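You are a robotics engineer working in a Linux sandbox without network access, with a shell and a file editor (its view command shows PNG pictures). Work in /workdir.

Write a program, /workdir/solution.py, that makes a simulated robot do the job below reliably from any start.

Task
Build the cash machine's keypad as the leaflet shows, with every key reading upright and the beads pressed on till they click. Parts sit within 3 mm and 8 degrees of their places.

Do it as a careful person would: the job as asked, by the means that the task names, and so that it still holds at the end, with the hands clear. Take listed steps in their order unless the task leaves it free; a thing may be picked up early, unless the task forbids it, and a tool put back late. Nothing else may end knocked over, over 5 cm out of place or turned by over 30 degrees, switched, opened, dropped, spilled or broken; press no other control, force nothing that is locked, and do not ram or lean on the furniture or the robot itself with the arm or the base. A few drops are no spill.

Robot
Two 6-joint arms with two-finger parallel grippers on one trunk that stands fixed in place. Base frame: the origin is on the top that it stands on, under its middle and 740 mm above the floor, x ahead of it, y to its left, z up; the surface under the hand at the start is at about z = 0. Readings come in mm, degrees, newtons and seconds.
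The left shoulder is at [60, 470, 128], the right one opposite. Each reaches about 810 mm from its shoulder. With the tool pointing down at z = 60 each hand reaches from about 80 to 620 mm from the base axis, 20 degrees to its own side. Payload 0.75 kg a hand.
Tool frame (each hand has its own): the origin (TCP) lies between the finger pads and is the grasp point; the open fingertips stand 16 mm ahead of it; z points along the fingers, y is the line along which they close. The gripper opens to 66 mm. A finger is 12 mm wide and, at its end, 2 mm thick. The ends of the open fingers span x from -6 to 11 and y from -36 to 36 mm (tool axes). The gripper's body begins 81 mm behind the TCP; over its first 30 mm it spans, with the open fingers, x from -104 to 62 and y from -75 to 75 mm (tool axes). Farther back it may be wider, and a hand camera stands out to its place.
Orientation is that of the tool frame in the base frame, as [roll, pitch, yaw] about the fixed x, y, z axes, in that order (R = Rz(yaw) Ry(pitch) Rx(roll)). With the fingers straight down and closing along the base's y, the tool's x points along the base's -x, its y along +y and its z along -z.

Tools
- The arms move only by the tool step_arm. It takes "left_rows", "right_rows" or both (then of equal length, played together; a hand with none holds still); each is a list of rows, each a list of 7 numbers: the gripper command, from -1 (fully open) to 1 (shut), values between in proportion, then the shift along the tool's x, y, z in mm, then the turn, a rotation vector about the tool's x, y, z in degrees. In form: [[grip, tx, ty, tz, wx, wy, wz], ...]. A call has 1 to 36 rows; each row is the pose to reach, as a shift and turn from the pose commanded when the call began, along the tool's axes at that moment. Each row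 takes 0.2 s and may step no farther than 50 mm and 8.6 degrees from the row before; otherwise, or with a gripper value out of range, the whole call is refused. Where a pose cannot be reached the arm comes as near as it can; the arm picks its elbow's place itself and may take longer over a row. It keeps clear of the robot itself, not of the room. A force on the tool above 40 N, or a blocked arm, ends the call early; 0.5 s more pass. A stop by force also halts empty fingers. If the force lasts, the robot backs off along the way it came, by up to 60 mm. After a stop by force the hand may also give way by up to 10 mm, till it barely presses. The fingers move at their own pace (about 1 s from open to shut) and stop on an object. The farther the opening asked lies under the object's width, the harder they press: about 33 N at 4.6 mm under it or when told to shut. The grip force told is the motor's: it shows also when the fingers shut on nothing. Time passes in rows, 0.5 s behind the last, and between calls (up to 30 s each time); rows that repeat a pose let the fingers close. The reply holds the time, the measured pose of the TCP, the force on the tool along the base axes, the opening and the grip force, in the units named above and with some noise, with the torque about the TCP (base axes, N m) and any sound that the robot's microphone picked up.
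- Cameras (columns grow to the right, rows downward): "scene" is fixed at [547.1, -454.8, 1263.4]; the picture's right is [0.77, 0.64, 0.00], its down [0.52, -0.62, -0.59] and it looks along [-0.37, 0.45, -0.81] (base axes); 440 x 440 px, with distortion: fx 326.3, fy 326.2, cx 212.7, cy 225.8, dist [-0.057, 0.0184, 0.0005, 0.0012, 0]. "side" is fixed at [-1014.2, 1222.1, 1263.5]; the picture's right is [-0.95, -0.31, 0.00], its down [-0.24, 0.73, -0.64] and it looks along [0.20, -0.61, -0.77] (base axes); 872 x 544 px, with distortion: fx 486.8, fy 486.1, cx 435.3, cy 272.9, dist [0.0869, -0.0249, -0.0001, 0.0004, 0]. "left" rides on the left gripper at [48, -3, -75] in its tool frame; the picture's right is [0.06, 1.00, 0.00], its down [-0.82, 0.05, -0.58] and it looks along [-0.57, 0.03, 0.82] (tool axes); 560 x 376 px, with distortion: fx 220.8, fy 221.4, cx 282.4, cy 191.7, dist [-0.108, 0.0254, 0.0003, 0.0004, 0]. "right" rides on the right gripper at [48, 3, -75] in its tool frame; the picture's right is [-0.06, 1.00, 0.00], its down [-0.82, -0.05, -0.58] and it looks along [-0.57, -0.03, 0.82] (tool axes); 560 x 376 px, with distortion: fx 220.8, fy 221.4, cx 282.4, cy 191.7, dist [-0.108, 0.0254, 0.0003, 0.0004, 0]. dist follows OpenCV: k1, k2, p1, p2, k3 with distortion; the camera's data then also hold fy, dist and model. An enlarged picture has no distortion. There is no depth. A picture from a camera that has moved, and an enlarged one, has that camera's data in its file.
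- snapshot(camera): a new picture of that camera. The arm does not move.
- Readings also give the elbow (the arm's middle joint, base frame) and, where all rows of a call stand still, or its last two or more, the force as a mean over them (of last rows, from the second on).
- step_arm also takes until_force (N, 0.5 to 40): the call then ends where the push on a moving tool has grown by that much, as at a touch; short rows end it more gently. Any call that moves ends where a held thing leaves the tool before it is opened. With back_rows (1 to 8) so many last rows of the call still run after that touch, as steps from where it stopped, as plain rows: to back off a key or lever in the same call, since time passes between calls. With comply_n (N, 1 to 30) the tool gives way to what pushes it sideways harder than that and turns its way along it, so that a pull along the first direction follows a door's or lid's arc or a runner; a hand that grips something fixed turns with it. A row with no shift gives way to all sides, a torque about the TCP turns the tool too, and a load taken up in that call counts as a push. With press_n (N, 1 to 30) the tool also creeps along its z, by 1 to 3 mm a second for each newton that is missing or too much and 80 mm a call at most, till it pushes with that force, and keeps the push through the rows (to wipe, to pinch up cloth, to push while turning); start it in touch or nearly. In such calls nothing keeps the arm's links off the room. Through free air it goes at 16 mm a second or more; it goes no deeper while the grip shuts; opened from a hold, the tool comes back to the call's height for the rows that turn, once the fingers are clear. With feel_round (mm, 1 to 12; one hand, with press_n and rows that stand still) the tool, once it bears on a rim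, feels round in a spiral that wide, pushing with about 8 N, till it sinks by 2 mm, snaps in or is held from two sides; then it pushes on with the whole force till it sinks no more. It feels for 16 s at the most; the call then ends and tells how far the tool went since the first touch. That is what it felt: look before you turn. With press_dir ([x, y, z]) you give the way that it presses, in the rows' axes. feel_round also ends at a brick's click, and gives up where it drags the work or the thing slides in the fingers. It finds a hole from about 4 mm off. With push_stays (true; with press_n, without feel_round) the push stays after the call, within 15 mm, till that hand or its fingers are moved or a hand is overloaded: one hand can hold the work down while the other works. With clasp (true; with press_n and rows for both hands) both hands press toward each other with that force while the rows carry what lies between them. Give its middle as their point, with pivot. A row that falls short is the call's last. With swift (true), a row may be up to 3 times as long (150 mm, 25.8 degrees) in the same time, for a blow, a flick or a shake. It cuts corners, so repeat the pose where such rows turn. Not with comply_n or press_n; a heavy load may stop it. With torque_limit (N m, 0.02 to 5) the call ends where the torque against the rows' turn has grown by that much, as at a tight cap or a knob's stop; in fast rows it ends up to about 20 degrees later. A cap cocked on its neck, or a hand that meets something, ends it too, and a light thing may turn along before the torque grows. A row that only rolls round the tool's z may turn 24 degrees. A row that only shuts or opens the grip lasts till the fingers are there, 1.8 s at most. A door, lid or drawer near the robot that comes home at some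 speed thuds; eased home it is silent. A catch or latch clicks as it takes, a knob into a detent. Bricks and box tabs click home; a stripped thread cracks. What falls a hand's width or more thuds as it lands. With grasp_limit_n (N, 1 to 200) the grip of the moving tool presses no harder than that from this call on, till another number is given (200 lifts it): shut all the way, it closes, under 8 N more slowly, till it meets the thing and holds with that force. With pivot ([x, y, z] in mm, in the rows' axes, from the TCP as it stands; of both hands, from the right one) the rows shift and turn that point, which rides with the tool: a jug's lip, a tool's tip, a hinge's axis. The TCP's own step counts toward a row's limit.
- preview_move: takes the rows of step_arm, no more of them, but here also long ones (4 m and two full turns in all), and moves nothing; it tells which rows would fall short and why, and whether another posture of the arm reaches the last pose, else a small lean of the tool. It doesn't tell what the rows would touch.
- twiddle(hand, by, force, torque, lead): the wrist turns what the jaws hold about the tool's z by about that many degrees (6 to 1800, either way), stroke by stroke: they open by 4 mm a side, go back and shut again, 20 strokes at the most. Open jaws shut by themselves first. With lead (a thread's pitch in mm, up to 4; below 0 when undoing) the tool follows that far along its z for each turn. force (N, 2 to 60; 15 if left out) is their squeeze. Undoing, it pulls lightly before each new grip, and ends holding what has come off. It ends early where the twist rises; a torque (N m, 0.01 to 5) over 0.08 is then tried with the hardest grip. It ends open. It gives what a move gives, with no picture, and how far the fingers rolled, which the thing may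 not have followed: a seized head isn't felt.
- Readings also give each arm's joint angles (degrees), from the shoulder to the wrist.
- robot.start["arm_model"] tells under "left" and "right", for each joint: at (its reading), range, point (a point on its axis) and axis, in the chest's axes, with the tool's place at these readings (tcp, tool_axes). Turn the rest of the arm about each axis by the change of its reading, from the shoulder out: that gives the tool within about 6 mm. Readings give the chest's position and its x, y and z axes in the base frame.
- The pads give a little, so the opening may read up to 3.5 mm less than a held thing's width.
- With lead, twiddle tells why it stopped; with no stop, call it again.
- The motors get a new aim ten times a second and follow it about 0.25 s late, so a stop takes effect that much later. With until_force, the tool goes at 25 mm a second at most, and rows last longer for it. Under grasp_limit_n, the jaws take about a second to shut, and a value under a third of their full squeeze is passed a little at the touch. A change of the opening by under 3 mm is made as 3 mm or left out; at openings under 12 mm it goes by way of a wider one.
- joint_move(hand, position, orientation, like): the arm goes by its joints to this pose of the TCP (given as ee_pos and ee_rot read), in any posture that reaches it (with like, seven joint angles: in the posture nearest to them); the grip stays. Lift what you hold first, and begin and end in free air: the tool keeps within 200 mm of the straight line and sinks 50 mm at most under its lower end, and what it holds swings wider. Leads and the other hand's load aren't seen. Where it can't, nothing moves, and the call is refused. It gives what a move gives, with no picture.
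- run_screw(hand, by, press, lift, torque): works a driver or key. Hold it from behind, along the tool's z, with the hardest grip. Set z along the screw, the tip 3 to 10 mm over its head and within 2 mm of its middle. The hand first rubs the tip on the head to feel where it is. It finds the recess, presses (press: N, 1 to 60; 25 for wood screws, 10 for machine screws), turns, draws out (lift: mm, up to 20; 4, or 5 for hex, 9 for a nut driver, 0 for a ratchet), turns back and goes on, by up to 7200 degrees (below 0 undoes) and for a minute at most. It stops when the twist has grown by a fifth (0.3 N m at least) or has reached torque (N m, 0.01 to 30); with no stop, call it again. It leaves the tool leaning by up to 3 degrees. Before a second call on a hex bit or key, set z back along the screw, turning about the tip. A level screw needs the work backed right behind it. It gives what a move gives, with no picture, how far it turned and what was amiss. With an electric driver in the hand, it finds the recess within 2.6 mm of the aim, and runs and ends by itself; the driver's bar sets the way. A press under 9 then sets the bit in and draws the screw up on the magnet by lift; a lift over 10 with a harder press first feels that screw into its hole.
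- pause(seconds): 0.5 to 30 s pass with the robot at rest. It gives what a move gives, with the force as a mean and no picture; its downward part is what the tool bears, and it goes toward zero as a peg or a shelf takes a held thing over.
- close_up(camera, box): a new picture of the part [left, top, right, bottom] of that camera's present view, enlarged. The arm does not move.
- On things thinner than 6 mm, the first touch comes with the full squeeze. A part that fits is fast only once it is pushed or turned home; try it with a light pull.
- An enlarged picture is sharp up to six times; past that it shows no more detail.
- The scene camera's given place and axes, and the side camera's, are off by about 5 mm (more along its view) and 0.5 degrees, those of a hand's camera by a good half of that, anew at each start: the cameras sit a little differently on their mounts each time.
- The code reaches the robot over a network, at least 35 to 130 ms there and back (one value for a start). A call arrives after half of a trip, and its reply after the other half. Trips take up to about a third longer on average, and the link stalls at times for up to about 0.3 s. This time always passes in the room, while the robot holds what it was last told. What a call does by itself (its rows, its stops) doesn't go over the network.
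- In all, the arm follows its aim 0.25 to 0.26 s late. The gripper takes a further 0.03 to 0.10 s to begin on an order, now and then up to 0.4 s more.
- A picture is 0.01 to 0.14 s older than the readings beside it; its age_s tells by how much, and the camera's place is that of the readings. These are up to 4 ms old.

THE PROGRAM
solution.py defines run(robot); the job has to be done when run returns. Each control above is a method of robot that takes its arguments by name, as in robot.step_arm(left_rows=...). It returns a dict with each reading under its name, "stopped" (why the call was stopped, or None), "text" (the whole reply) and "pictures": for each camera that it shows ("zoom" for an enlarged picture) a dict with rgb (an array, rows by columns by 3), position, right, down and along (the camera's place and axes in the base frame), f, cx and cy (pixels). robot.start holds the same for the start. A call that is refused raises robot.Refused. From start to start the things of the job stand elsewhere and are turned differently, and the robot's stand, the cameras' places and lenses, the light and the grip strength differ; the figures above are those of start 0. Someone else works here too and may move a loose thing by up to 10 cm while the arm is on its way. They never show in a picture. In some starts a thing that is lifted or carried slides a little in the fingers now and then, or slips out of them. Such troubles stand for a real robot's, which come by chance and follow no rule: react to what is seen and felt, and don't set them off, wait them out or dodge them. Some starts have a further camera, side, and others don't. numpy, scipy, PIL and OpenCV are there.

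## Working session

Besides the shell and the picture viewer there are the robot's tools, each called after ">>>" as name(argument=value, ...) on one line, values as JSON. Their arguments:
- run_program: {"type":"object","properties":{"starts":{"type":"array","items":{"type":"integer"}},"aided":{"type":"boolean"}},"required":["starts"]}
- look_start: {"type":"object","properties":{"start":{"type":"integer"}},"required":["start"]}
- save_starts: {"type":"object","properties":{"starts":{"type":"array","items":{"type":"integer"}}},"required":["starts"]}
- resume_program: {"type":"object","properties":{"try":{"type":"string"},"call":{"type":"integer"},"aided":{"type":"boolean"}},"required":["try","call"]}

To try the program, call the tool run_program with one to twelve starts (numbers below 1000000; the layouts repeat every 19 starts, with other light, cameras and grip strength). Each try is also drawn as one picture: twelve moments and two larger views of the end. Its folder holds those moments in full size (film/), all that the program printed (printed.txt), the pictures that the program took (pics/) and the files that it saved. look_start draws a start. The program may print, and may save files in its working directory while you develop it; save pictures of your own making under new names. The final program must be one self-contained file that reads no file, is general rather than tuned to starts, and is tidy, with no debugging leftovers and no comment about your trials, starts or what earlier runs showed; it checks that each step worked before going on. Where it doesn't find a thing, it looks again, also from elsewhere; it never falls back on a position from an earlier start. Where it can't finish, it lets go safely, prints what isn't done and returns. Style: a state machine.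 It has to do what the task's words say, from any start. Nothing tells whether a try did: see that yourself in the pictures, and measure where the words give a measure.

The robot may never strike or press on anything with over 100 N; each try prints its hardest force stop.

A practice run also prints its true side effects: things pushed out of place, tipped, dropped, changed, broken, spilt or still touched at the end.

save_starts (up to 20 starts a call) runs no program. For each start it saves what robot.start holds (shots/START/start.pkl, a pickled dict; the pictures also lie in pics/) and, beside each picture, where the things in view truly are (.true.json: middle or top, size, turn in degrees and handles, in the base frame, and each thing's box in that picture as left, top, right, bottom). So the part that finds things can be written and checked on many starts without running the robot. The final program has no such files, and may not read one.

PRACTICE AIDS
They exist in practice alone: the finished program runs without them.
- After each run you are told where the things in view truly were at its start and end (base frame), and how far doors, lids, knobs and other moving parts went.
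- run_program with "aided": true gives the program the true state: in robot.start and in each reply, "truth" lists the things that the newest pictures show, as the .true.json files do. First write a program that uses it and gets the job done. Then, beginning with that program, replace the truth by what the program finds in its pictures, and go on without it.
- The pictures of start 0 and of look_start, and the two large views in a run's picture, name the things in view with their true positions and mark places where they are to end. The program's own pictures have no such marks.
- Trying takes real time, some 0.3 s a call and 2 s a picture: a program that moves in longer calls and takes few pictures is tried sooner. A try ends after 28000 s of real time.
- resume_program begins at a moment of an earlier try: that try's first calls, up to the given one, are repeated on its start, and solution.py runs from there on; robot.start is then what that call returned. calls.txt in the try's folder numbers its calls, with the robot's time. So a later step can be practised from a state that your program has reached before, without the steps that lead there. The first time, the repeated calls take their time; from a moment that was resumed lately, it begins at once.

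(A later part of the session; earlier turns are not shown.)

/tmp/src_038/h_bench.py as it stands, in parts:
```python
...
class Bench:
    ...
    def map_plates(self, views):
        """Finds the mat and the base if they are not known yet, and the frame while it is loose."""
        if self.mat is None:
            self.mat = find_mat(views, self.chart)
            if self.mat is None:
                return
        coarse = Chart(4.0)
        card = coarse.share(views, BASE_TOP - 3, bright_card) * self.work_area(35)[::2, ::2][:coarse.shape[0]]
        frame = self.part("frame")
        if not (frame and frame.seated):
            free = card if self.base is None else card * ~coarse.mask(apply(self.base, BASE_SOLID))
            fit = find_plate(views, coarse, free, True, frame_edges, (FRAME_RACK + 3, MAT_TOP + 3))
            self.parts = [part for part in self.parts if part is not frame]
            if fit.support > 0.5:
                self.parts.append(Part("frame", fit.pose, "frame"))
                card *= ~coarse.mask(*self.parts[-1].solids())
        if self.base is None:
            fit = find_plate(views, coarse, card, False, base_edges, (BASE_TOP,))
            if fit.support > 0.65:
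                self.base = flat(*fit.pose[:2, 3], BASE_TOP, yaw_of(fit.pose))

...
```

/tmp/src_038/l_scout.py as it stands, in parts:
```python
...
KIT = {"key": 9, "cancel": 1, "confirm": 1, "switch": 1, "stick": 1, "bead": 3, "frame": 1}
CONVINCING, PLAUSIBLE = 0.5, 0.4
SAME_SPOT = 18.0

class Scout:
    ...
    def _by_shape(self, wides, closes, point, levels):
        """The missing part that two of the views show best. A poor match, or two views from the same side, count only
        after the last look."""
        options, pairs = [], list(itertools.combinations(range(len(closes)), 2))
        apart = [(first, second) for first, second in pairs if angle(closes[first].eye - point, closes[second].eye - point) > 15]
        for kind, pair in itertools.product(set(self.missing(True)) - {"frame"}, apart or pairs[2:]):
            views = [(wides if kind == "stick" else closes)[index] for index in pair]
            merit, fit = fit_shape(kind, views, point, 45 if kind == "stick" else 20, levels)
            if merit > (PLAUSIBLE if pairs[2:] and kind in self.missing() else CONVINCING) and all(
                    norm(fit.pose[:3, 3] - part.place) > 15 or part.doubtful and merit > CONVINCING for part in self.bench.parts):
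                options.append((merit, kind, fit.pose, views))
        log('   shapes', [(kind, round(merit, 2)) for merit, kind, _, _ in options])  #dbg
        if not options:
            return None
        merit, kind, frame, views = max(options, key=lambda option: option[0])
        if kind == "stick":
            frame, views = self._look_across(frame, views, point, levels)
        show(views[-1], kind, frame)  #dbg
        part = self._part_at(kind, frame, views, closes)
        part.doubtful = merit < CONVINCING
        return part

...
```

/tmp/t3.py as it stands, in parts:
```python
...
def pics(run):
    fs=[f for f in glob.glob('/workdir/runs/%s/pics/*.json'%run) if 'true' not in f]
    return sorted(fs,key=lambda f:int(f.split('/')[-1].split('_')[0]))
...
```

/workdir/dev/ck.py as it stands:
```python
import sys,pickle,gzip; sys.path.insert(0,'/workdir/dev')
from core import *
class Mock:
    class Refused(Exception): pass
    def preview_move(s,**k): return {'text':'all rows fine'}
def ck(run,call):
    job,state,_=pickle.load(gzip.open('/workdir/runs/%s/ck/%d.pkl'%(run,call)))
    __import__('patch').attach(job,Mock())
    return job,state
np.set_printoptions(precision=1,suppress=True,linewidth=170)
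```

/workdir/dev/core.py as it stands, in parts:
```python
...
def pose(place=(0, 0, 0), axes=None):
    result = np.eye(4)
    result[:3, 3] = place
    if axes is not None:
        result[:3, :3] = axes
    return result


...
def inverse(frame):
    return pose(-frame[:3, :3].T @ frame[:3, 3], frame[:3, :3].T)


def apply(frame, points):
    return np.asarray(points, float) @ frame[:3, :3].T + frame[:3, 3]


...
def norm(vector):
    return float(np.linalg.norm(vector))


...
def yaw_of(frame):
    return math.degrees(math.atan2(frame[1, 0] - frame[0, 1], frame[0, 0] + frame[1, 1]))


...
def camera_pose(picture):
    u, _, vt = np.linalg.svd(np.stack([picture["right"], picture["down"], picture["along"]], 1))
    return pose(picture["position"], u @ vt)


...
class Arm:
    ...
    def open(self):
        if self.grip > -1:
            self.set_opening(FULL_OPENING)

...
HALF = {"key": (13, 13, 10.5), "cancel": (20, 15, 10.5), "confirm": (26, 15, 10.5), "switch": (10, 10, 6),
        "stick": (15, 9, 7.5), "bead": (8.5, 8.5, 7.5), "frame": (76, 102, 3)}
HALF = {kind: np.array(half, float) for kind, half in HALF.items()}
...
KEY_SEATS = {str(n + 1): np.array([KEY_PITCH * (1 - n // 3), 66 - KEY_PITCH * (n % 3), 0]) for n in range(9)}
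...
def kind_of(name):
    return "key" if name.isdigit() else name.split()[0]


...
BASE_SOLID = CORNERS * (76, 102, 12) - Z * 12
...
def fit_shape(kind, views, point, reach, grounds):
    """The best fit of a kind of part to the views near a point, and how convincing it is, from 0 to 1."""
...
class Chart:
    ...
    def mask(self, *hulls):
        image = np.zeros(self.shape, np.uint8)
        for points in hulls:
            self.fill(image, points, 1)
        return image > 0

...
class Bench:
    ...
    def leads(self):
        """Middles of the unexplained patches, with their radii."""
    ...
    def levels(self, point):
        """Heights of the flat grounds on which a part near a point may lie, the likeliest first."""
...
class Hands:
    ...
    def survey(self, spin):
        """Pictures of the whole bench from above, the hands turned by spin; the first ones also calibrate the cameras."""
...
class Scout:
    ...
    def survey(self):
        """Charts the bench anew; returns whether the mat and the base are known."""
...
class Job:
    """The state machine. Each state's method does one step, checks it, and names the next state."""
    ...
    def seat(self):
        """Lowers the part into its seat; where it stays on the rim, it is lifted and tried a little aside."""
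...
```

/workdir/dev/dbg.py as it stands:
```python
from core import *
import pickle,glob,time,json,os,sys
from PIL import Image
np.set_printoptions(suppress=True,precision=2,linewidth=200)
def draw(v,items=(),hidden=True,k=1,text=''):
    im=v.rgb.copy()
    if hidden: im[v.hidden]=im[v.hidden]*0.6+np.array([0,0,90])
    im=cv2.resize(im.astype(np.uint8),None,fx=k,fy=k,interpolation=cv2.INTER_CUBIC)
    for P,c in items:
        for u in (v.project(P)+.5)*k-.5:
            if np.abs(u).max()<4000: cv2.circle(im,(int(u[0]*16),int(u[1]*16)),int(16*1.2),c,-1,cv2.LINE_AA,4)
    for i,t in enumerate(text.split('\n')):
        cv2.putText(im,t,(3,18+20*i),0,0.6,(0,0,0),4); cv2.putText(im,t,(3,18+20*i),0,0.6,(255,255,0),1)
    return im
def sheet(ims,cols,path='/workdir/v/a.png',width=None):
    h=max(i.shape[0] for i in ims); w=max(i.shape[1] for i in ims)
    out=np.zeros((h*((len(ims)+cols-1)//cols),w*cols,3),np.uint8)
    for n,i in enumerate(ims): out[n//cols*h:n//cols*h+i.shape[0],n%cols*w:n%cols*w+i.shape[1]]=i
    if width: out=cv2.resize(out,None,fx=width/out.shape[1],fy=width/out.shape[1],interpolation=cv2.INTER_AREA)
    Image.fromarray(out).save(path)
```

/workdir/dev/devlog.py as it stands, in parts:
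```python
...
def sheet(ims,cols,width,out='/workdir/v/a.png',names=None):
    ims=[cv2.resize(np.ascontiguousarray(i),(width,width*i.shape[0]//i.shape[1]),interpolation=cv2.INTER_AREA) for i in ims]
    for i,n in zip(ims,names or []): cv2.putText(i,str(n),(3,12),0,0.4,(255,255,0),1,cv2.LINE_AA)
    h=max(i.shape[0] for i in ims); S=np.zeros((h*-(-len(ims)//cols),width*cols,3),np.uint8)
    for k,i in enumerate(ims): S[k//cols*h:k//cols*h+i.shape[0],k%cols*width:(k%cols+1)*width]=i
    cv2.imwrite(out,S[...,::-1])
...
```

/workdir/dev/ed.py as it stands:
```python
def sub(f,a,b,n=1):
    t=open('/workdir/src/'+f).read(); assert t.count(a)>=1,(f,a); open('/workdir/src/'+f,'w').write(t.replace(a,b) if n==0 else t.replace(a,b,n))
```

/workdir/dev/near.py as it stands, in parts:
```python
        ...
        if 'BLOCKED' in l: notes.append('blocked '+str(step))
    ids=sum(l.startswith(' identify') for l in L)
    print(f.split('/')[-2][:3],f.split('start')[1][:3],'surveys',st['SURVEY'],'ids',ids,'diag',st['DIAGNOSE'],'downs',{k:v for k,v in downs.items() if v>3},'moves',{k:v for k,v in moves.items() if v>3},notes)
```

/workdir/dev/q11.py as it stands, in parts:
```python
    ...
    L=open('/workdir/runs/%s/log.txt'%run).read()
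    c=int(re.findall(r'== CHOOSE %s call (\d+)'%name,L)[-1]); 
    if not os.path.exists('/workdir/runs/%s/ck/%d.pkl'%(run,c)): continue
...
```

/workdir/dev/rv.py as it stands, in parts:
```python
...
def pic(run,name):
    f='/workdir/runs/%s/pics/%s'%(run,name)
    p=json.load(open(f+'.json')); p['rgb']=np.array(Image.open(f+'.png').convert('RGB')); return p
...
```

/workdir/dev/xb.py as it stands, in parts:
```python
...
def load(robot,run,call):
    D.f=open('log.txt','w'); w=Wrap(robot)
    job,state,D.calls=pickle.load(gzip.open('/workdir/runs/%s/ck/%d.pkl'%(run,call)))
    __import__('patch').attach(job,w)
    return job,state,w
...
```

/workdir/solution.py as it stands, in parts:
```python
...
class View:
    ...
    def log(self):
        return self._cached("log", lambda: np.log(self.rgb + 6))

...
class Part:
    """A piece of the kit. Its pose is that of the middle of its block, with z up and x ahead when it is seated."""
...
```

View /workdir/v/a.png

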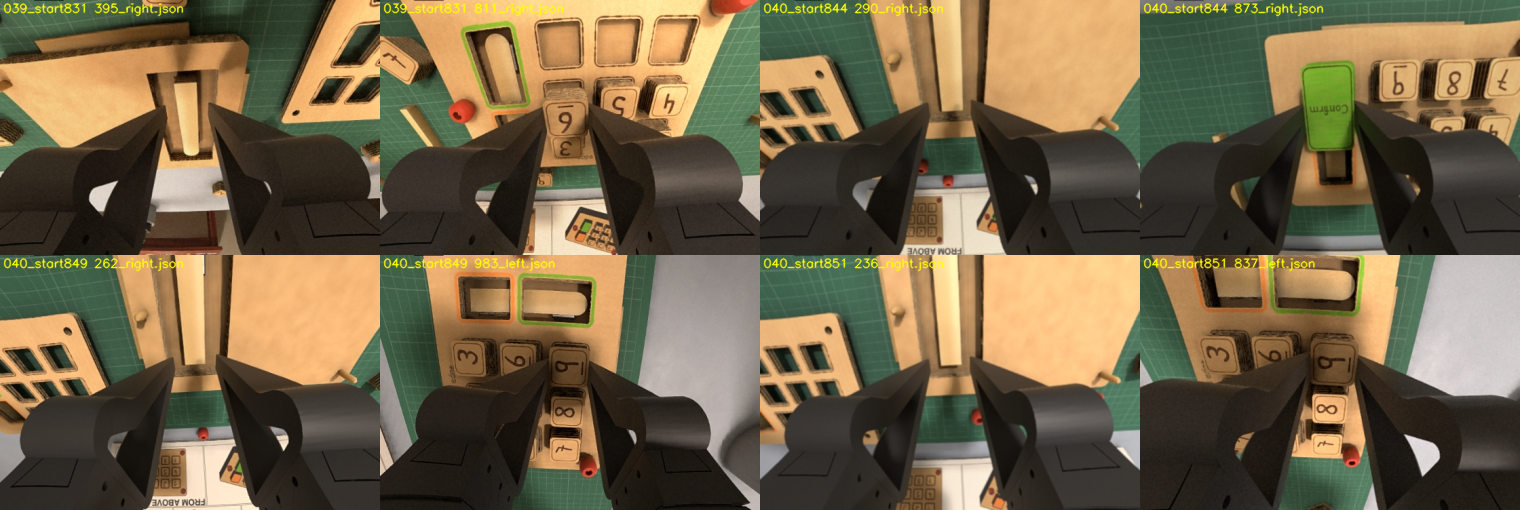

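```bash
cd /workdir; cat > /tmp/t5.py <<'E'
exec(open('/tmp/t3.py').read().split("ims,names=")[0])
ims,names=[],[]
def add(f,run): ims.append(np.array(Image.open(f[:-5]+'.png').convert('RGB'))); names.append(run[-3:]+' '+f.split('/')[-1][:-5])
def hit(j,z):
    p,a=np.array(j['position']),np.array(j['along']); return (p+a*(z-p[2])/a[2])[:2]
for run in ('040_start844',):
    fs=pics(run); J=[json.load(open(f)) for f in fs]
    ks=[i for i in range(len(fs)) if 'zoom' in fs[i] and int(fs[i].split('/')[-1].split('_')[0])<270 and np.linalg.norm(hit(J[i],24)-(298,-166))<20]
    add(fs[ks[-1]],run)
run='040_start848'; fs=pics(run); J=[json.load(open(f)) for f in fs]
out=[]
for f,j in zip(fs,J):
    n=int(f.split('/')[-1].split('_')[0])
    if 'zoom' in f and (n<330 or 700<n<1000): 
        h=hit(j,16)
        if not out or np.linalg.norm(h-out[-1][1])>16: out.append([n,h,1])
        else: out[-1][2]+=1
print(' '.join('%d:(%d,%d)x%d'%(n,*h,c) for n,h,c in out))
devlog.sheet(ims,1,480,names=names)
E
python3 /tmp/t5.py
```

```text
Traceback (most recent call last):
  File "/tmp/t5.py", line 9, in <module>
    add(fs[ks[-1]],run)
           ~~^^^^
IndexError: list index out of range
```

View /workdir/v/a.png

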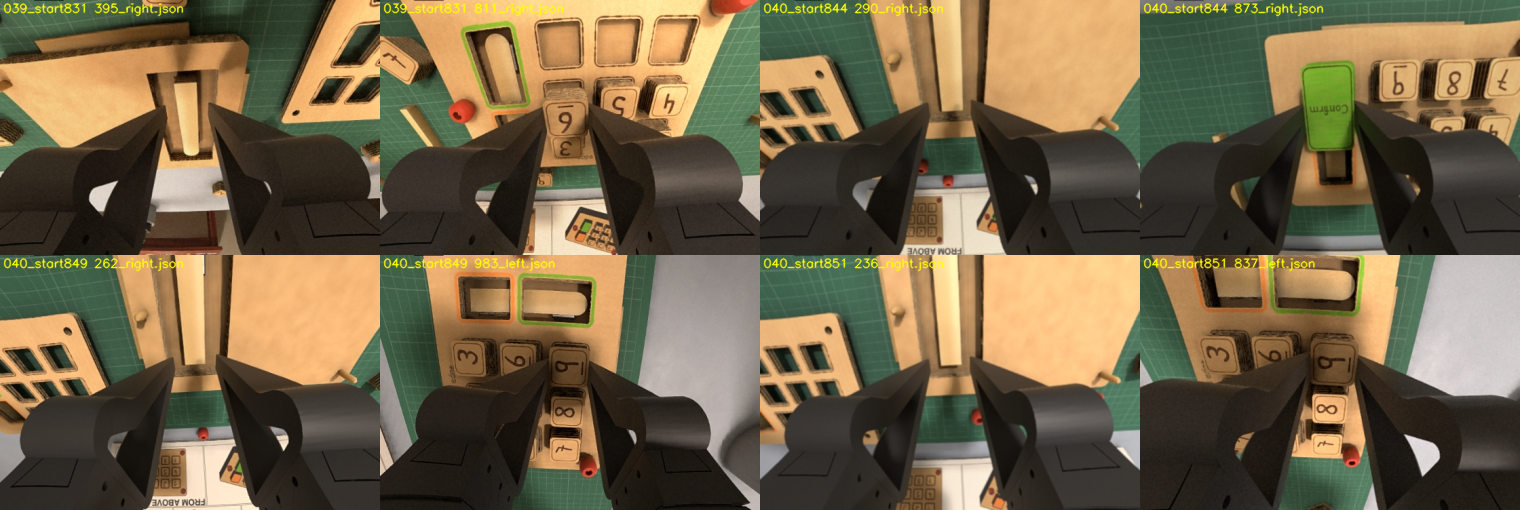

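```bash
cd /workdir; python3 - <<'E'
t=open('/tmp/t5.py').read()
t=t.replace("p,a=np.array(j['position']),np.array(j['along']);","p=np.array(j['position']); a=np.array(j['along'])+np.array(j['right'])*(280-j['cx'])/j['f']+np.array(j['down'])*(188-j['cy'])/j['f'];")
t=t.replace("(298,-166))<20]","(298,-166))<30]")
open('/tmp/t5.py','w').write(t)
E
python3 /tmp/t5.py && echo ok
```

```text
50:(137,-170)x1 53:(215,-330)x1 57:(208,-465)x1 60:(182,-449)x1 64:(201,-459)x1 69:(191,-443)x1 73:(469,-200)x2 87:(474,-181)x1 91:(461,-41)x2 98:(440,53)x3 110:(450,100)x2 118:(407,115)x2 126:(347,139)x1 129:(351,51)x2 137:(292,64)x1 140:(332,248)x1 143:(280,261)x1 147:(453,287)x1 150:(514,170)x1 153:(497,64)x1 158:(480,67)x1 201:(339,-288)x3 213:(374,-269)x3 226:(379,-314)x3 239:(381,-331)x3 251:(415,-310)x3 264:(399,-354)x3 277:(420,-369)x3 289:(457,-346)x3 302:(439,-391)x2 311:(422,-389)x1 314:(380,-404)x3 326:(405,-440)x1 705:(235,102)x1 711:(360,-158)x2 761:(403,-398)x2 773:(328,-161)x2 787:(460,-28)x1 794:(471,-15)x1 799:(402,17)x1 810:(394,1)x1 815:(483,66)x2 829:(228,-21)x1 844:(250,-18)x1 851:(450,62)x2 865:(320,-194)x2 880:(500,164)x2 895:(370,-82)x1 900:(366,-64)x1 905:(119,-165)x2 918:(371,-74)x2 933:(268,252)x2 945:(240,91)x1 953:(229,108)x2 970:(368,-123)x2 984:(349,152)x2 997:(318,-42)x1
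ok
```

View /workdir/v/a.png

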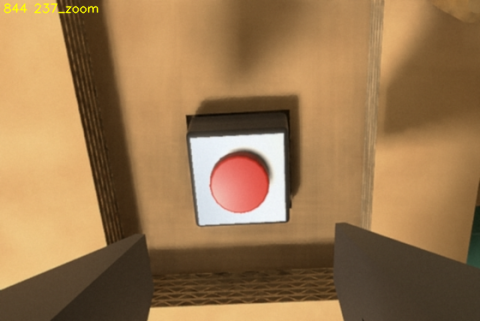

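```bash
cd /workdir/dev; cat > replay.py <<'E'
"replays the surveys of a real run offline"
from rv import *
import glob,re,core
def mount(side): return pose((48,3*(1 if side=='right' else -1),-75),Rotation.from_euler('xyz',(-35.1,0,93.45 if side=='right' else 86.55),degrees=True).as_matrix())
def surveys(run):
    fs=sorted((f.split('/')[-1][:-5] for f in glob.glob('/workdir/runs/%s/pics/*.json'%run) if 'true' not in f and 'scene' not in f and 'side' not in f),key=lambda f:int(f.split('_')[0]))
    seq=''.join('z' if 'zoom' in f else 's' for f in fs); out=[]
    for m in re.finditer('s{16,}',seq):
        names=fs[m.start():m.end()-(m.end()<len(seq))]
        out.append(names[-16:])
    return out
class Fake:
    def __init__(s,run): s.run=run; s.queue=[]
    def pause(s,**k):
        r={'text':''}
        for side in ('left','right'):
            t=camera_pose(pic(s.run,'000_'+side))@inverse(mount(side))
            r.update({side+'_ee_pos':t[:3,3],side+'_ee_rot':Rotation.from_matrix(t[:3,:3]).as_euler('xyz',degrees=True),side+'_gripper_width':66,side+'_ft_force':[0,0,0]})
        return r
    def snapshot(s,camera): return {'text':'','pictures':{camera:pic(s.run,s.queue.pop(0) if s.queue else '000_'+camera)}}
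def job_for(run):
    f=Fake(run); j=Job(f); j.hands.travel=lambda *a,**k:None
    for a in j.hands.arms: a.given_mount=mount(a.side)
    return j,f
E
cat > /tmp/t6.py <<'E'
from replay import *
import devlog
run='040_start848'; j,f=job_for(run)
fp=core.find_plate
def spy(views,chart,card,holes,*a):
    fit=fp(views,chart,card,holes,*a); print('  plate holes',holes,round(fit.support,2),round(fit.seen,2),fit.pose[:3,3],round(yaw_of(fit.pose),1)); holes and cards.append(card); return fit
core.find_plate=spy; cards=[]; un=[]
for names in surveys(run):
    print(names[0],names[-1]); f.queue=list(names); j.scout.survey()
    print('  leads',[tuple(s.round()) for s,_ in j.bench.leads()] and ' '.join('(%d,%d)'%tuple(s) for s,_ in j.bench.leads()))
devlog.sheet([np.dstack([(c[::-1,::-1]*255).astype(np.uint8)]*3) for c in cards],3,420)
E
PYTHONPATH=.:$PYTHONPATH python3 /tmp/t6.py
```

```text
010_left 046_right
  plate holes True 0.54 0.66 [ 402.61 -369.39   22.84] -0.0
  plate holes False 0.87 0.72 [ 332.85 -114.53   32.19] -0.0
  leads (328,230) (268,-344) (508,162) (360,62) (448,270) (356,150) (276,246) (282,52) (206,-336) (490,62) (130,-178) (380,110) (456,52) (468,-38) (480,-194) (196,-470) (402,110) (420,110) (438,110) (454,108) (266,-320) (278,-366) (280,-322) (264,-368) (194,-488)
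164_left 197_right
  plate holes True 0.49 0.89 [ 402.41 -369.07   23.12] 0.1
  leads (464,-458) (414,-458) (354,-458) (468,-408) (466,-288) (348,-288) (388,-286) (426,-286) (470,-364) (346,-406) (328,228) (468,-324) (346,-324) (346,-364) (270,-414) (426,-404) (388,-402) (272,-438) (356,150) (504,162) (426,-326) (426,-364) (388,-324) (276,246) (384,-470) (388,-364) (360,62) (206,-338) (446,270) (130,-178) (282,52) (488,62) (384,-446) (198,-470) (380,108) (456,52) (468,-38) (444,110) (478,-192) (426,108) (398,110) (334,-432) (484,-432) (412,-424) (438,-480) (332,-384) (332,-344) (486,-386) (462,112) (194,-488) (526,160)
724_left 755_right
  plate holes True 0.56 0.79 [ 402.39 -369.51   23.52] 0.1
  leads (328,228) (274,-428) (446,270) (508,164) (276,246) (360,60) (280,54) (356,150) (208,-338) (488,62) (132,-178) (468,-38) (198,-474) (454,52) (272,-402) (378,110) (380,96)
```

```bash
cd /workdir/dev; cat > /tmp/t7.py <<'E'
from replay import *
import sys,os
fp=core.find_plate
def score(chart,card,fit,holes):
    spots=chart.spots(np.moveaxis(np.indices(card.shape),0,-1)); local=(spots-fit.pose[:2,3])@fit.pose[:2,:2]
    outside=(np.abs(local)-HALF["frame"][:2]).max(-1)
    ih=np.any([(np.abs(local-seat[:2])<HALF[kind_of(n)][:2]-2).all(-1) for n,seat in KEY_SEATS.items()],0)
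    body,rim=(outside<0)&~ih,(outside>0)&(outside<14)
    return card[body].mean(),card[rim].mean(),card[ih].mean()
def spy(views,chart,card,holes,*a):
    fit=fp(views,chart,card,holes,*a); out.append('%s %.2f c %.2f %.2f %.2f'%('F' if holes else 'B',fit.support,*score(chart,card,fit,holes)))
    if holes: last[:]=[views,chart,card,a,fit]
    return fit
core.find_plate=spy
for d in sorted(glob.glob('/workdir/runs/0[34][0-9]_start*')):
    run=os.path.basename(d)
    if run[:3] not in sys.argv[1:] or not os.path.isdir(d+'/pics'): continue
    out,last=[],[]
    try:
        j,f=job_for(run); f.queue=list(surveys(run)[0]); j.scout.survey()
        views,chart,card,a,fit=last
        spy(views,chart,card*~chart.mask(apply(fit.pose,BASE_SOLID))*~chart.mask(apply(j.bench.base,BASE_SOLID)),True,*a)
        print(run,' | '.join(out),fit.pose[:3,3].round(),flush=True)
    except Exception as e: print(run,'ERR',repr(e)[:80],out,flush=True)
E
(PYTHONPATH=.:$PYTHONPATH OMP_NUM_THREADS=1 timeout 560 python3 /tmp/t7.py 039 040 > /tmp/o1.txt 2>&1 & PYTHONPATH=.:$PYTHONPATH OMP_NUM_THREADS=1 timeout 560 python3 /tmp/t7.py 036 038 > /tmp/o2.txt 2>&1; wait); cat /tmp/o1.txt /tmp/o2.txt
```

```text
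039_start831 F 0.62 c 0.81 0.07 0.05 | B 0.90 c 0.94 0.22 0.99 | F 0.17 c 0.12 0.00 0.05 [ 408. -362.   23.]
039_start834 F 0.69 c 0.80 0.05 0.03 | B 0.92 c 0.93 0.18 0.99 | F 0.15 c 0.14 0.02 0.01 [ 348. -264.   23.]
039_start835 F 0.57 c 0.79 0.06 0.06 | B 0.92 c 0.88 0.19 0.94 | F 0.12 c 0.13 0.03 0.01 [ 405. -264.   22.]
039_start836 F 0.62 c 0.82 0.01 0.02 | B 0.97 c 0.91 0.21 0.99 | F 0.26 c 0.11 0.02 0.04 [ 354. -213.   23.]
039_start839 F 0.59 c 0.82 0.01 0.03 | B 0.90 c 0.92 0.19 0.97 | F 0.22 c 0.14 0.00 0.04 [ 408. -366.   24.]
040_start842 F 0.50 c 0.87 0.03 0.07 | B 0.88 c 0.94 0.27 1.00 | F 0.18 c 0.12 0.02 0.00 [ 358. -265.   23.]
040_start844 F 0.54 c 0.80 0.02 0.03 | B 0.89 c 0.90 0.18 0.93 | F 0.15 c 0.12 0.02 0.01 [ 403. -367.   24.]
040_start846 F 0.55 c 0.85 0.02 0.06 | B 0.97 c 0.92 0.22 0.97 | F 0.18 c 0.10 0.01 0.07 [ 403. -215.   24.]
040_start847 F 0.59 c 0.75 0.06 0.02 | B 0.97 c 0.90 0.19 0.97 | F 0.14 c 0.14 0.01 0.11 [ 353. -314.   23.]
040_start848 F 0.54 c 0.85 0.00 0.03 | B 0.87 c 0.94 0.24 0.99 | F 0.11 c 0.14 0.00 0.02 [ 403. -369.   23.]
040_start849 F 0.57 c 0.80 0.04 0.04 | B 0.90 c 0.91 0.21 0.97 | F 0.20 c 0.13 0.02 0.01 [ 403. -364.   23.]
040_start850 F 0.54 c 0.87 0.06 0.04 | B 0.86 c 0.92 0.25 0.99 | F 0.14 c 0.12 0.00 0.06 [ 409. -365.   23.]
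040_start851 F 0.54 c 0.79 0.04 0.02 | B 0.94 c 0.89 0.21 0.97 | F 0.15 c 0.11 0.00 0.01 [ 402. -318.   24.]
040_start852 F 0.59 c 0.79 0.02 0.03 | B 0.92 c 0.89 0.21 0.95 | F 0.16 c 0.12 0.01 0.16 [ 354. -363.   23.]
036_start795 F 0.61 c 0.82 0.01 0.03 | B 0.92 c 0.91 0.22 0.99 | F 0.16 c 0.16 0.01 0.02 [ 354. -362.   23.]
036_start797 F 0.64 c 0.80 0.07 0.04 | B 0.92 c 0.93 0.28 0.99 | F 0.10 c 0.15 0.04 0.01 [ 406. -262.   21.]
036_start798 F 0.63 c 0.82 0.06 0.04 | B 0.96 c 0.93 0.22 0.99 | F 0.18 c 0.12 0.02 0.03 [ 353. -214.   23.]
036_start799 F 0.59 c 0.79 0.03 0.02 | B 0.90 c 0.91 0.21 0.98 | F 0.18 c 0.15 0.02 0.06 [ 407. -371.   23.]
036_start800 F 0.63 c 0.82 0.01 0.04 | B 0.95 c 0.91 0.23 0.99 | F 0.16 c 0.15 0.02 0.12 [ 354. -313.   23.]
036_start801 F 0.55 c 0.82 0.01 0.03 | B 0.88 c 0.89 0.16 0.92 | F 0.22 c 0.14 0.00 0.03 [ 407. -364.   24.]
036_start802 F 0.57 c 0.82 0.07 0.04 | B 0.88 c 0.90 0.16 0.93 | F 0.21 c 0.17 0.03 0.05 [ 400. -364.   24.]
036_start803 F 0.61 c 0.81 0.02 0.06 | B 0.93 c 0.93 0.27 0.99 | F 0.10 c 0.10 0.00 0.00 [ 354. -314.   22.]
036_start806 F 0.61 c 0.76 0.08 0.03 | B 0.90 c 0.90 0.18 0.94 | F 0.16 c 0.13 0.02 0.01 [ 404. -367.   24.]
038_start813 F 0.59 c 0.76 0.03 0.03 | B 0.94 c 0.87 0.21 0.95 | F 0.17 c 0.13 0.02 0.01 [ 401. -318.   24.]
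038_start819 F 0.66 c 0.75 0.04 0.02 | B 0.96 c 0.89 0.20 0.96 | F 0.19 c 0.13 0.02 0.16 [ 353. -315.   23.]
038_start821 F 0.65 c 0.82 0.01 0.02 | B 0.90 c 0.90 0.24 0.95 | F 0.16 c 0.16 0.02 0.11 [ 402. -365.   24.]
038_start822 F 0.62 c 0.79 0.08 0.02 | B 0.93 c 0.93 0.22 0.99 | F 0.11 c 0.10 0.01 0.01 [ 353. -314.   23.]
038_start823 F 0.55 c 0.81 0.04 0.04 | B 0.91 c 0.93 0.25 0.99 | F 0.15 c 0.12 0.01 0.00 [ 357. -265.   23.]
038_start824 F 0.63 c 0.83 0.03 0.05 | B 0.89 c 0.94 0.27 0.96 | F 0.14 c 0.12 0.01 0.01 [ 407. -367.   23.]
038_start825 F 0.65 c 0.77 0.10 0.05 | B 0.89 c 0.93 0.20 0.98 | F 0.18 c 0.09 0.00 0.05 [ 404. -367.   23.]
038_start826 F 0.66 c 0.82 0.04 0.03 | B 0.93 c 0.91 0.21 0.97 | F 0.07 c 0.09 0.00 0.01 [ 403. -366.   23.]
038_start827 F 0.58 c 0.85 0.04 0.04 | B 0.96 c 0.92 0.25 0.98 | F 0.10 c 0.10 0.01 0.01 [ 403. -213.   23.]
038_start829 F 0.54 c 0.79 0.01 0.02 | B 0.90 c 0.88 0.20 0.92 | F 0.14 c 0.12 0.01 0.04 [ 402. -368.   24.]
```

```bash
cd /workdir/dev; cat > /tmp/e3.py <<'E'
from ed import sub
sub('h_bench.py','''            if fit.support > 0.5:
                self.parts.append(Part("frame"''','''            if fit.support > 0.38:
                self.parts.append(Part("frame"''')
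E
PYTHONPATH=.:$PYTHONPATH python3 /tmp/e3.py; cd ..; sh dev/build.sh; cat > /tmp/t8.py <<'E'
import re,glob,collections,numpy as np
D=collections.defaultdict(list)
for f in sorted(sum([glob.glob('/workdir/runs/%s_start*/log.txt'%r) for r in ('032','034','035','038')],[])):
    state=None; L=open(f).read().split('\n'); held=False
    for i,l in enumerate(L):
        w=l.replace('[',' ').replace(']',' ').split()
        if not w: continue
        if w[0]=='==': state=w[1]; step=w[2]; held=False
        if w[0]=='shut': D['shut'].append(float(w[1])-float(w[2])); held=True
        if w[0]=='refit' and state in('PICK','SEAT','CHECK','REVIEW','STAGE'):
            nxt=next((m for m in L[i+1:i+4] if not m.strip().startswith('pic')),'')
            s=float(w[2])
            if nxt.strip().startswith('refit'): best=max(s,globals().get('carry',0)); carry=best; continue
            s=max(s,globals().get('carry',0)); carry=0
            ctx='hand' if held or state in('SEAT','STAGE') else state
            D['refit %s %s'%(ctx,w[1])].append(s)
            if ctx=='PICK': D['colour PICK '+w[1]].append(float(w[4]))
        if w[0]=='CHECK':
            e=np.array(w[-6:],float); k='key' if w[1].isdigit() else w[1]
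            D['check ang '+k].append(np.linalg.norm(e[:3])); D['check xy '+k].append(np.linalg.norm(e[3:5])); D['check z '+k].append(e[5])
for k in sorted(D):
    a=np.array(D[k]); print('%-22s n %4d'%(k,len(a)),np.percentile(a,[0,3,10,50,90,97,100]).round(2))
E
python3 /tmp/t8.py
```

```text
check ang bead         n  139 [0.1  0.34 0.57 2.32 3.57 4.02 4.32]
check ang cancel       n   82 [0.1  0.19 0.28 0.68 1.86 3.12 4.06]
check ang confirm      n   79 [0.1  0.14 0.3  0.64 1.6  2.8  4.83]
check ang frame        n   39 [0.   0.01 0.1  0.14 0.22 0.22 0.24]
check ang key          n  725 [ 0.    0.14  0.24  0.58  1.41  3.55 11.57]
check ang stick        n   42 [0.2  0.29 0.36 0.64 1.56 6.05 6.2 ]
check ang switch       n   61 [ 0.35  0.87  1.25  2.71  6.35  9.63 11.11]
check xy bead          n  139 [0.1  0.22 0.32 0.8  1.36 1.64 2.16]
check xy cancel        n   82 [0.   0.14 0.43 0.83 1.5  2.66 3.26]
check xy confirm       n   79 [0.1  0.11 0.22 0.54 1.07 1.27 1.49]
check xy frame         n   39 [0.14 0.2  0.27 0.73 1.08 1.2  1.25]
check xy key           n  725 [0.   0.14 0.28 0.63 1.02 1.44 4.4 ]
check xy stick         n   42 [0.   0.15 0.2  0.52 0.93 1.14 1.2 ]
check xy switch        n   61 [0.1  0.19 0.22 0.71 1.3  1.84 1.92]
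check z bead           n  139 [-1.2  -0.9  -0.6   0.4   1.54  2.09  2.4 ]
check z cancel         n   82 [-6.5  -1.56 -1.   -0.6  -0.3   0.21  4.2 ]
check z confirm        n   79 [-1.4  -1.1  -1.1  -0.7  -0.38  0.33  1.4 ]
check z frame          n   39 [0.  0.1 0.1 0.2 0.4 0.5 0.5]
check z key            n  725 [-5.6 -0.3  0.   0.4  0.7  0.9  6. ]
check z stick          n   42 [-0.9  -0.88 -0.7  -0.2   0.66  1.08  1.1 ]
check z switch         n   61 [-1.5  -1.22 -0.8  -0.6   0.1   1.12  1.2 ]
colour PICK bead       n  164 [0.   0.77 0.83 0.89 0.97 0.99 1.  ]
colour PICK cancel     n   62 [0.99 0.99 0.99 1.   1.   1.   1.  ]
colour PICK confirm    n   42 [0.99 0.99 0.99 1.   1.   1.   1.  ]
colour PICK frame      n   42 [0.71 0.73 0.75 0.77 0.8  0.82 1.  ]
colour PICK key        n  477 [0.   0.97 0.98 1.   1.   1.   1.  ]
colour PICK stick      n   87 [0.   0.   0.73 0.99 1.   1.   1.  ]
colour PICK switch     n   59 [0.62 0.7  0.88 0.98 0.99 1.   1.  ]
refit CHECK bead       n  139 [0.85 0.9  0.93 0.97 1.   1.   1.  ]
refit CHECK cancel     n   41 [0.7  0.76 0.87 0.98 0.99 1.   1.  ]
refit CHECK confirm    n   39 [0.68 0.82 0.87 0.97 0.99 0.99 1.  ]
refit CHECK frame      n   39 [0.79 0.83 0.86 0.94 0.97 0.97 0.98]
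refit CHECK key        n  357 [0.76 0.88 0.93 0.98 1.   1.   1.  ]
refit CHECK stick      n   42 [0.93 0.94 0.97 1.   1.   1.   1.  ]
refit CHECK switch     n   61 [0.75 0.78 0.84 0.89 0.98 0.99 0.99]
refit PICK bead        n  164 [0.29 0.81 0.87 0.96 1.   1.   1.  ]
refit PICK cancel      n   62 [0.86 0.88 0.9  0.98 1.   1.   1.  ]
refit PICK confirm     n   42 [0.83 0.87 0.9  0.97 1.   1.   1.  ]
refit PICK frame       n   42 [0.78 0.8  0.82 0.9  0.94 0.96 0.97]
refit PICK key         n  477 [0.25 0.94 0.99 1.   1.   1.   1.  ]
refit PICK stick       n   87 [0.23 0.61 0.93 1.   1.   1.   1.  ]
refit PICK switch      n   59 [0.84 0.86 0.86 0.9  0.98 1.   1.  ]
refit REVIEW cancel    n   41 [0.71 0.77 0.88 0.99 0.99 1.   1.  ]
refit REVIEW confirm   n   40 [0.88 0.91 0.95 0.98 0.99 0.99 0.99]
refit REVIEW key       n  368 [0.58 0.78 0.94 0.99 1.   1.   1.  ]
refit hand bead        n  333 [0.63 0.72 0.76 0.91 0.99 1.   1.  ]
refit hand cancel      n  133 [0.77 0.79 0.88 0.97 1.   1.   1.  ]
refit hand confirm     n   89 [0.77 0.82 0.91 0.96 1.   1.   1.  ]
refit hand frame       n   83 [0.74 0.78 0.79 0.85 0.91 0.93 0.94]
refit hand key         n  968 [0.76 0.89 0.93 0.99 1.   1.   1.  ]
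refit hand stick       n   28 [0.61 0.67 0.76 0.87 0.92 0.95 1.  ]
refit hand switch      n  145 [0.76 0.81 0.85 0.91 0.99 1.   1.  ]
shut                   n  908 [-2.3  -2.2  -1.73 -1.2  -1.   -0.8  -0.6 ]
```

```bash
cd /workdir/dev; cat > /tmp/t9.py <<'E'
from replay import *
import sys,os
for d in sorted(glob.glob('/workdir/runs/03[458]_start*')+glob.glob('/workdir/runs/032_start*'))[int(sys.argv[1])::2]:
    run=os.path.basename(d)
    if not os.path.isdir(d+'/pics') or not os.path.exists(d+'/log.txt'): continue
    L=open(d+'/log.txt').read().split('== CHOOSE')[0]
    found=[(m[1],np.array(m[2].split(),float)) for m in re.finditer(r'found (\w+) \S+ \[(.*?)\]',L)]
    merits=re.findall(r"shapes \[(.*)\]\n.*\n  found switch",L)
    try:
        j,f=job_for(run); f.queue=list(surveys(run)[0]); j.scout.survey()
    except Exception as e: print(run,'ERR',repr(e)[:60]); continue
    leads=j.bench.leads(); out=[]
    for k,p in found:
        r=max([r for s,r in leads if norm(s-p[:2])<22],default=0)
        out.append((round(r,1),k,int(p[0]),int(p[1])))
    print(run[-3:],len(found),'leads',len(leads),sorted(out)[:2],'sw',max(re.findall(r'0\.\d+',merits[0])) if merits else None,flush=True)
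E
(for i in 0 1; do PYTHONPATH=.:$PYTHONPATH OMP_NUM_THREADS=1 timeout 560 python3 /tmp/t9.py $i > /tmp/o$i.txt 2>&1 & done; wait); cat /tmp/o0.txt /tmp/o1.txt | tr -d "'()[],"
```

```text
232 16 leads 30 10.5 stick 440 116 10.6 switch 441 75 sw 0.51
234 16 leads 29 10.4 switch 365 163 11.6 stick 396 215 sw 0.51
238 15 leads 25 9.3 switch 514 101 12.4 bead 435 -80 sw 0.66
243 16 leads 26 10.6 switch 508 139 11.0 stick 441 162 sw 0.64
245 16 leads 23 10.1 switch 401 -45 11.3 bead 381 -87 sw 0.64
247 16 leads 26 9.9 switch 339 221 10.4 stick 458 245 sw 0.57
763 16 leads 26 10.7 stick 446 115 11.4 switch 464 -4 sw 0.48
774 15 leads 26 10.6 switch 410 35 11.0 key 196 119 sw 0.61
777 16 leads 24 10.2 switch 400 -45 11.6 bead 380 -87 sw 0.54
779 16 leads 25 10.0 switch 339 221 10.1 stick 459 246 sw 0.6
784 15 leads 25 9.6 switch 386 -130 11.7 bead 393 -183 sw 0.63
788 16 leads 22 9.1 stick 442 114 10.9 switch 494 28 sw 0.68
790 18 leads 31 10.8 switch 390 -170 11.1 stick 394 150 sw 0.49
792 16 leads 26 9.1 stick 442 114 9.2 switch 356 42 sw 0.57
794 16 leads 30 10.9 switch 509 140 11.8 bead 432 49 sw 0.7
819 16 leads 26 8.4 key 279 356 10.9 key 140 233 sw 0.54
822 15 leads 25 10.1 switch 386 -130 11.7 stick 470 102 sw 0.62
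824 16 leads 23 11.4 bead 356 45 12.2 switch 489 -168 sw 0.61
826 16 leads 23 10.5 stick 443 115 11.4 switch 495 29 sw 0.58
829 16 leads 25 7.3 stick 442 111 10.9 key 195 -469 sw 0.51
233 16 leads 24 9.9 switch 387 -129 11.8 bead 393 -182 sw 0.49
235 16 leads 26 11.3 switch 489 -168 11.7 bead 356 45 sw 0.47
241 14 leads 28 10.5 stick 442 115 12.5 bead 475 -112 sw None
244 17 leads 26 10.1 switch 362 80 11.8 bead 301 -236 sw 0.51
246 16 leads 26 11.4 bead 389 165 12.6 bead 444 162 sw 0.57
248 13 leads 34 10.5 switch 363 87 12.7 bead 452 107 sw 0.49
773 15 leads 33 11.9 stick 442 114 13.0 bead 475 -113 sw None
775 16 leads 25 11.3 switch 509 140 12.0 bead 431 48 sw 0.69
778 15 leads 29 11.6 bead 389 165 11.8 stick 444 216 sw None
782 15 leads 37 11.1 stick 446 114 11.1 switch 464 -4 sw 0.49
785 16 leads 25 10.0 switch 365 163 12.5 bead 422 -90 sw 0.59
789 16 leads 34 9.0 switch 514 101 12.6 bead 435 -80 sw 0.46
791 16 leads 28 11.1 stick 443 110 11.3 switch 477 -191 sw 0.44
793 15 leads 28 10.2 switch 410 35 10.5 key 196 118 sw 0.51
813 16 leads 23 11.0 switch 509 140 12.2 bead 432 48 sw 0.59
821 16 leads 30 10.6 switch 442 75 10.9 stick 441 116 sw 0.52
823 16 leads 27 10.5 switch 365 163 12.3 bead 422 -90 sw 0.52
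825 16 leads 26 9.2 key 194 51 11.0 switch 511 49 sw 0.66
827 16 leads 29 9.1 switch 514 101 12.2 bead 435 -80 sw 0.5
```

```bash
cd /workdir; for r in 032_start241 034_start773 034_start778; do echo == $r; grep -E "^== (SURVEY|CHOOSE)|identify|shapes|found" runs/$r/log.txt | awk '/found switch/{print; exit} {print}' | sed 's/np.float64//g; s/  */ /g; s/ yaw.*//; s/\.0//g; s/identify/id/; s/shapes \[\]/-/' | awk '/^ ?id/{printf "; "} {printf "%s", $0}' | sed 's/found key [0-9] \[[^]]*\]/K/g' | cut -c1-1500; echo; done
```

```text
== 032_start241
== SURVEY None call 4 t 3 cpu 0;  id [204 -214 10] K;  id [164 -334 10] K;  id [210 -432 10] found confirm confirm [212.2 -428 18.3];  id [204 -474 10] K;  id [494 -150 18];  id [476 -112 18] shapes [('bead', (0.73))] found bead None [475.9 -112.9 15.5];  id [512 -62 10] shapes [('bead', (0.84))] found bead None [512.1 -62.6 8.4];  id [484 24 18] K;  id [358 42 18];  id [380 116 18] shapes [('stick', (0.44))] found stick stick [442.8 115.3 15.4];  id [330 126 18] K;  id [344 192 18] found cancel cancel [342 189.2 18.5];  id [238 146 18] K;  id [318 292 10] K;  id [438 254 18] K;  id [510 212 10] K== CHOOSE None call 115 t 166 cpu 26== SURVEY switch call 115 t 166 cpu 26;  id [510 -160 10] shapes [('bead', (0.55))] found bead None [514.8 -160.7 7.5];  id [276 54 18] shapes [('switch', (0.48))] found switch switch [273.1 56.4 14]

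== 034_start773
== SURVEY None call 4 t 3 cpu 0;  id [202 -214 10] K;  id [162 -334 10] K;  id [234 -422 18] found confirm confirm [211.9 -427.8 17.9];  id [202 -472 10] K;  id [512 -160 10] shapes [('bead', (0.62))] found bead None [512.3 -160.1 7.5];  id [476 -114 18] shapes [('bead', (0.71))] found bead None [475.2 -113 15.5];  id [512 -62 10] shapes [('bead', (0.72))] found bead None [511.6 -62.9 8.4];  id [502 24 10] K;  id [536 50 10];  id [534 92 10];  id [456 112 18] shapes [('stick', (0.54))] found stick stick [442.2 114.7 15.5];  id [364 176 18] found cancel cancel [341.3 188.9 18.5];  id [330 126 18] K;  id [358 42 18] - -;  id [236 146 18] K;  id [318 294 10] K;  id [438 252 18] K;  id [490 210 18] K== CHOOSE None call 143 t 210 cpu 28== SURVEY switch call 143 t 210 cpu 28;  id [534 -74 10];  id [534 88 10];  id [358 42 18] - shapes [('switch', (0.45))] found switch switch [356.1 42.1 14]

== 034_start778
== SURVEY None call 4 t 3 cpu 0;  id [144 -58 10] K;  id [222 -82 18] K;  id [246 -300 18] K;  id [246 -380 18] found confirm confirm [251.7 -380.7 18.5];  id [162 -424 10];  id [498 -16 18];  id [522 18 10] shapes [('key', (0.81))] found key None [525 21.9 13];  id [442 164 18] shapes [('bead', (0.78))] found bead None [444.2 162.5 15.5];  id [390 166 18] shapes [('bead', (0.83))] found bead None [389.3 165.6 15.5];  id [402 214 18] shapes [('stick', (0.65))] found stick stick [444.1 216.7 15.4];  id [364 270 18] found cancel cancel [361.2 270.6 18.5];  id [282 284 18] K;  id [312 362 18] K;  id [470 318 18] K;  id [500 260 10] K;  id [492 190 18] shapes [('bead', (0.75))] found bead None [491.4 189.6 15.5];  id [256 168 18] K== CHOOSE None call 129 t 168 cpu 24== SURVEY switch call 129 t 168 cpu 24;  id [512 -10 10] shapes [('switch', (0.59))] found switch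 switch [511.3 -9 8.6]
```

```bash
cd /workdir/dev; cat > /tmp/t10.py <<'E'
from ck import *
import glob,os,re,devlog
for d in sorted(glob.glob('/workdir/runs/03[2458]_start*'))[int(sys.argv[1])::2]:
    run=os.path.basename(d)
    if not os.path.exists(d+'/log.txt'): continue
    T=open(d+'/log.txt').read(); c=int(re.search(r'== CHOOSE None call (\d+)',T)[1])
    b=ck(run,c)[0].bench; T=T.split('== PICK')[0]
    sw=re.findall(r'found switch switch \[(.*?)\]',T); sw=np.array(sw[0].split(),float) if sw else None
    for blk in T.split(' identify ')[1:]:
        blk=blk.split('\n==')[0]; pt=np.array(re.match(r'\[(.*?)\]',blk)[1].split(),float)
        ns=re.findall(r'pic (\d+) call \d+\n   shapes',blk)
        if len(ns)<2: continue
        V=[devlog.load(run,n)[0] for n in ns]; fnd=re.findall(r'found (\w+)',blk)
        label='switch' if sw is not None and norm((sw-pt)[:2])<20 else (fnd[-1] if fnd else 'none')
        res=[fit_shape('switch',[V[i],V[k]],pt,20,b.levels(pt)) for i,k in itertools.combinations(range(len(V)),2)]
        m,f=max(res,key=lambda r:r[0])
        print(label,run[-3:],len(V),round(m,2),round(f.support,2) if f else 0,flush=True)
E
(for i in 0 1; do PYTHONPATH=.:$PYTHONPATH OMP_NUM_THREADS=1 timeout 570 python3 /tmp/t10.py $i > /tmp/o$i.txt 2>&1 & done; wait); cat /tmp/o0.txt /tmp/o1.txt | python3 -c "
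import sys,collections
D=collections.defaultdict(list)
for l in sys.stdin:
    w=l.split()
    if len(w)==5: D[w[0]].append((float(w[3]),float(w[4]),w[1],w[2]))
    else: print(l.strip()[:150])
for k,v in D.items():
    v.sort(); print(k,len(v),v[:7] if k=='switch' else v[-5:])
"
```

```text
none 31 [(0.0, 0.0, '825', '3'), (0.0, 0.0, '827', '3'), (0.14, 0.34, '232', '2'), (0.18, 0.44, '248', '2'), (0.2, 0.38, '789', '3')]
switch 22 [(0.3, 0.64, '773', '2'), (0.42, 0.8, '773', '2'), (0.43, 0.88, '789', '3'), (0.44, 0.75, '791', '2'), (0.47, 0.91, '238', '2'), (0.5, 0.83, '790', '2'), (0.51, 0.77, '821', '3')]
bead 57 [(0.31, 0.66, '789', '2'), (0.32, 0.57, '824', '2'), (0.32, 0.66, '821', '2'), (0.32, 0.68, '788', '2'), (0.32, 0.71, '791', '2')]
stick 19 [(0.0, 0.0, '824', '2'), (0.0, 0.0, '825', '2'), (0.0, 0.0, '826', '2'), (0.0, 0.0, '827', '2'), (0.0, 0.0, '829', '3')]
key 12 [(0.0, 0.0, '819', '3'), (0.0, 0.0, '825', '2'), (0.0, 0.0, '825', '2'), (0.0, 0.0, '827', '2'), (0.0, 0.0, '829', '2')]
```

```bash
cd /workdir/dev; cat > /tmp/e4.py <<'E'
from ed import sub
f='l_scout.py'
sub(f,'CONVINCING, PLAUSIBLE = 0.5, 0.4\n','''CONVINCING = 0.5
PLAUSIBLE = {"switch": 0.3, "stick": 0.4, "bead": 0.45, "key": 0.45, "cancel": 0.45, "confirm": 0.45}
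''')
sub(f,'(PLAUSIBLE if pairs[2:]','(PLAUSIBLE[kind] if pairs[2:]')
E
PYTHONPATH=.:$PYTHONPATH python3 /tmp/e4.py; cd ..; sh dev/build.sh; sh dev/final.sh >/dev/null; cp solution.py /tmp/solution_041.py; rm -rf /tmp/src_041; cp -r src /tmp/src_041; diff /tmp/solution_038.py solution.py; python3 -c "import solution; print('ok')"; awk 'length>130' solution.py | wc -l
```

```text
1605c1605
<             if fit.support > 0.5:
---
>             if fit.support > 0.38:
2130c2130,2131
< CONVINCING, PLAUSIBLE = 0.5, 0.4
---
> CONVINCING = 0.5
> PLAUSIBLE = {"switch": 0.3, "stick": 0.4, "bead": 0.45, "key": 0.45, "cancel": 0.45, "confirm": 0.45}
2251c2252
<             if merit > (PLAUSIBLE if pairs[2:] and kind in self.missing() else CONVINCING) and all(
---
>             if merit > (PLAUSIBLE[kind] if pairs[2:] and kind in self.missing() else CONVINCING) and all(
ok
3
```

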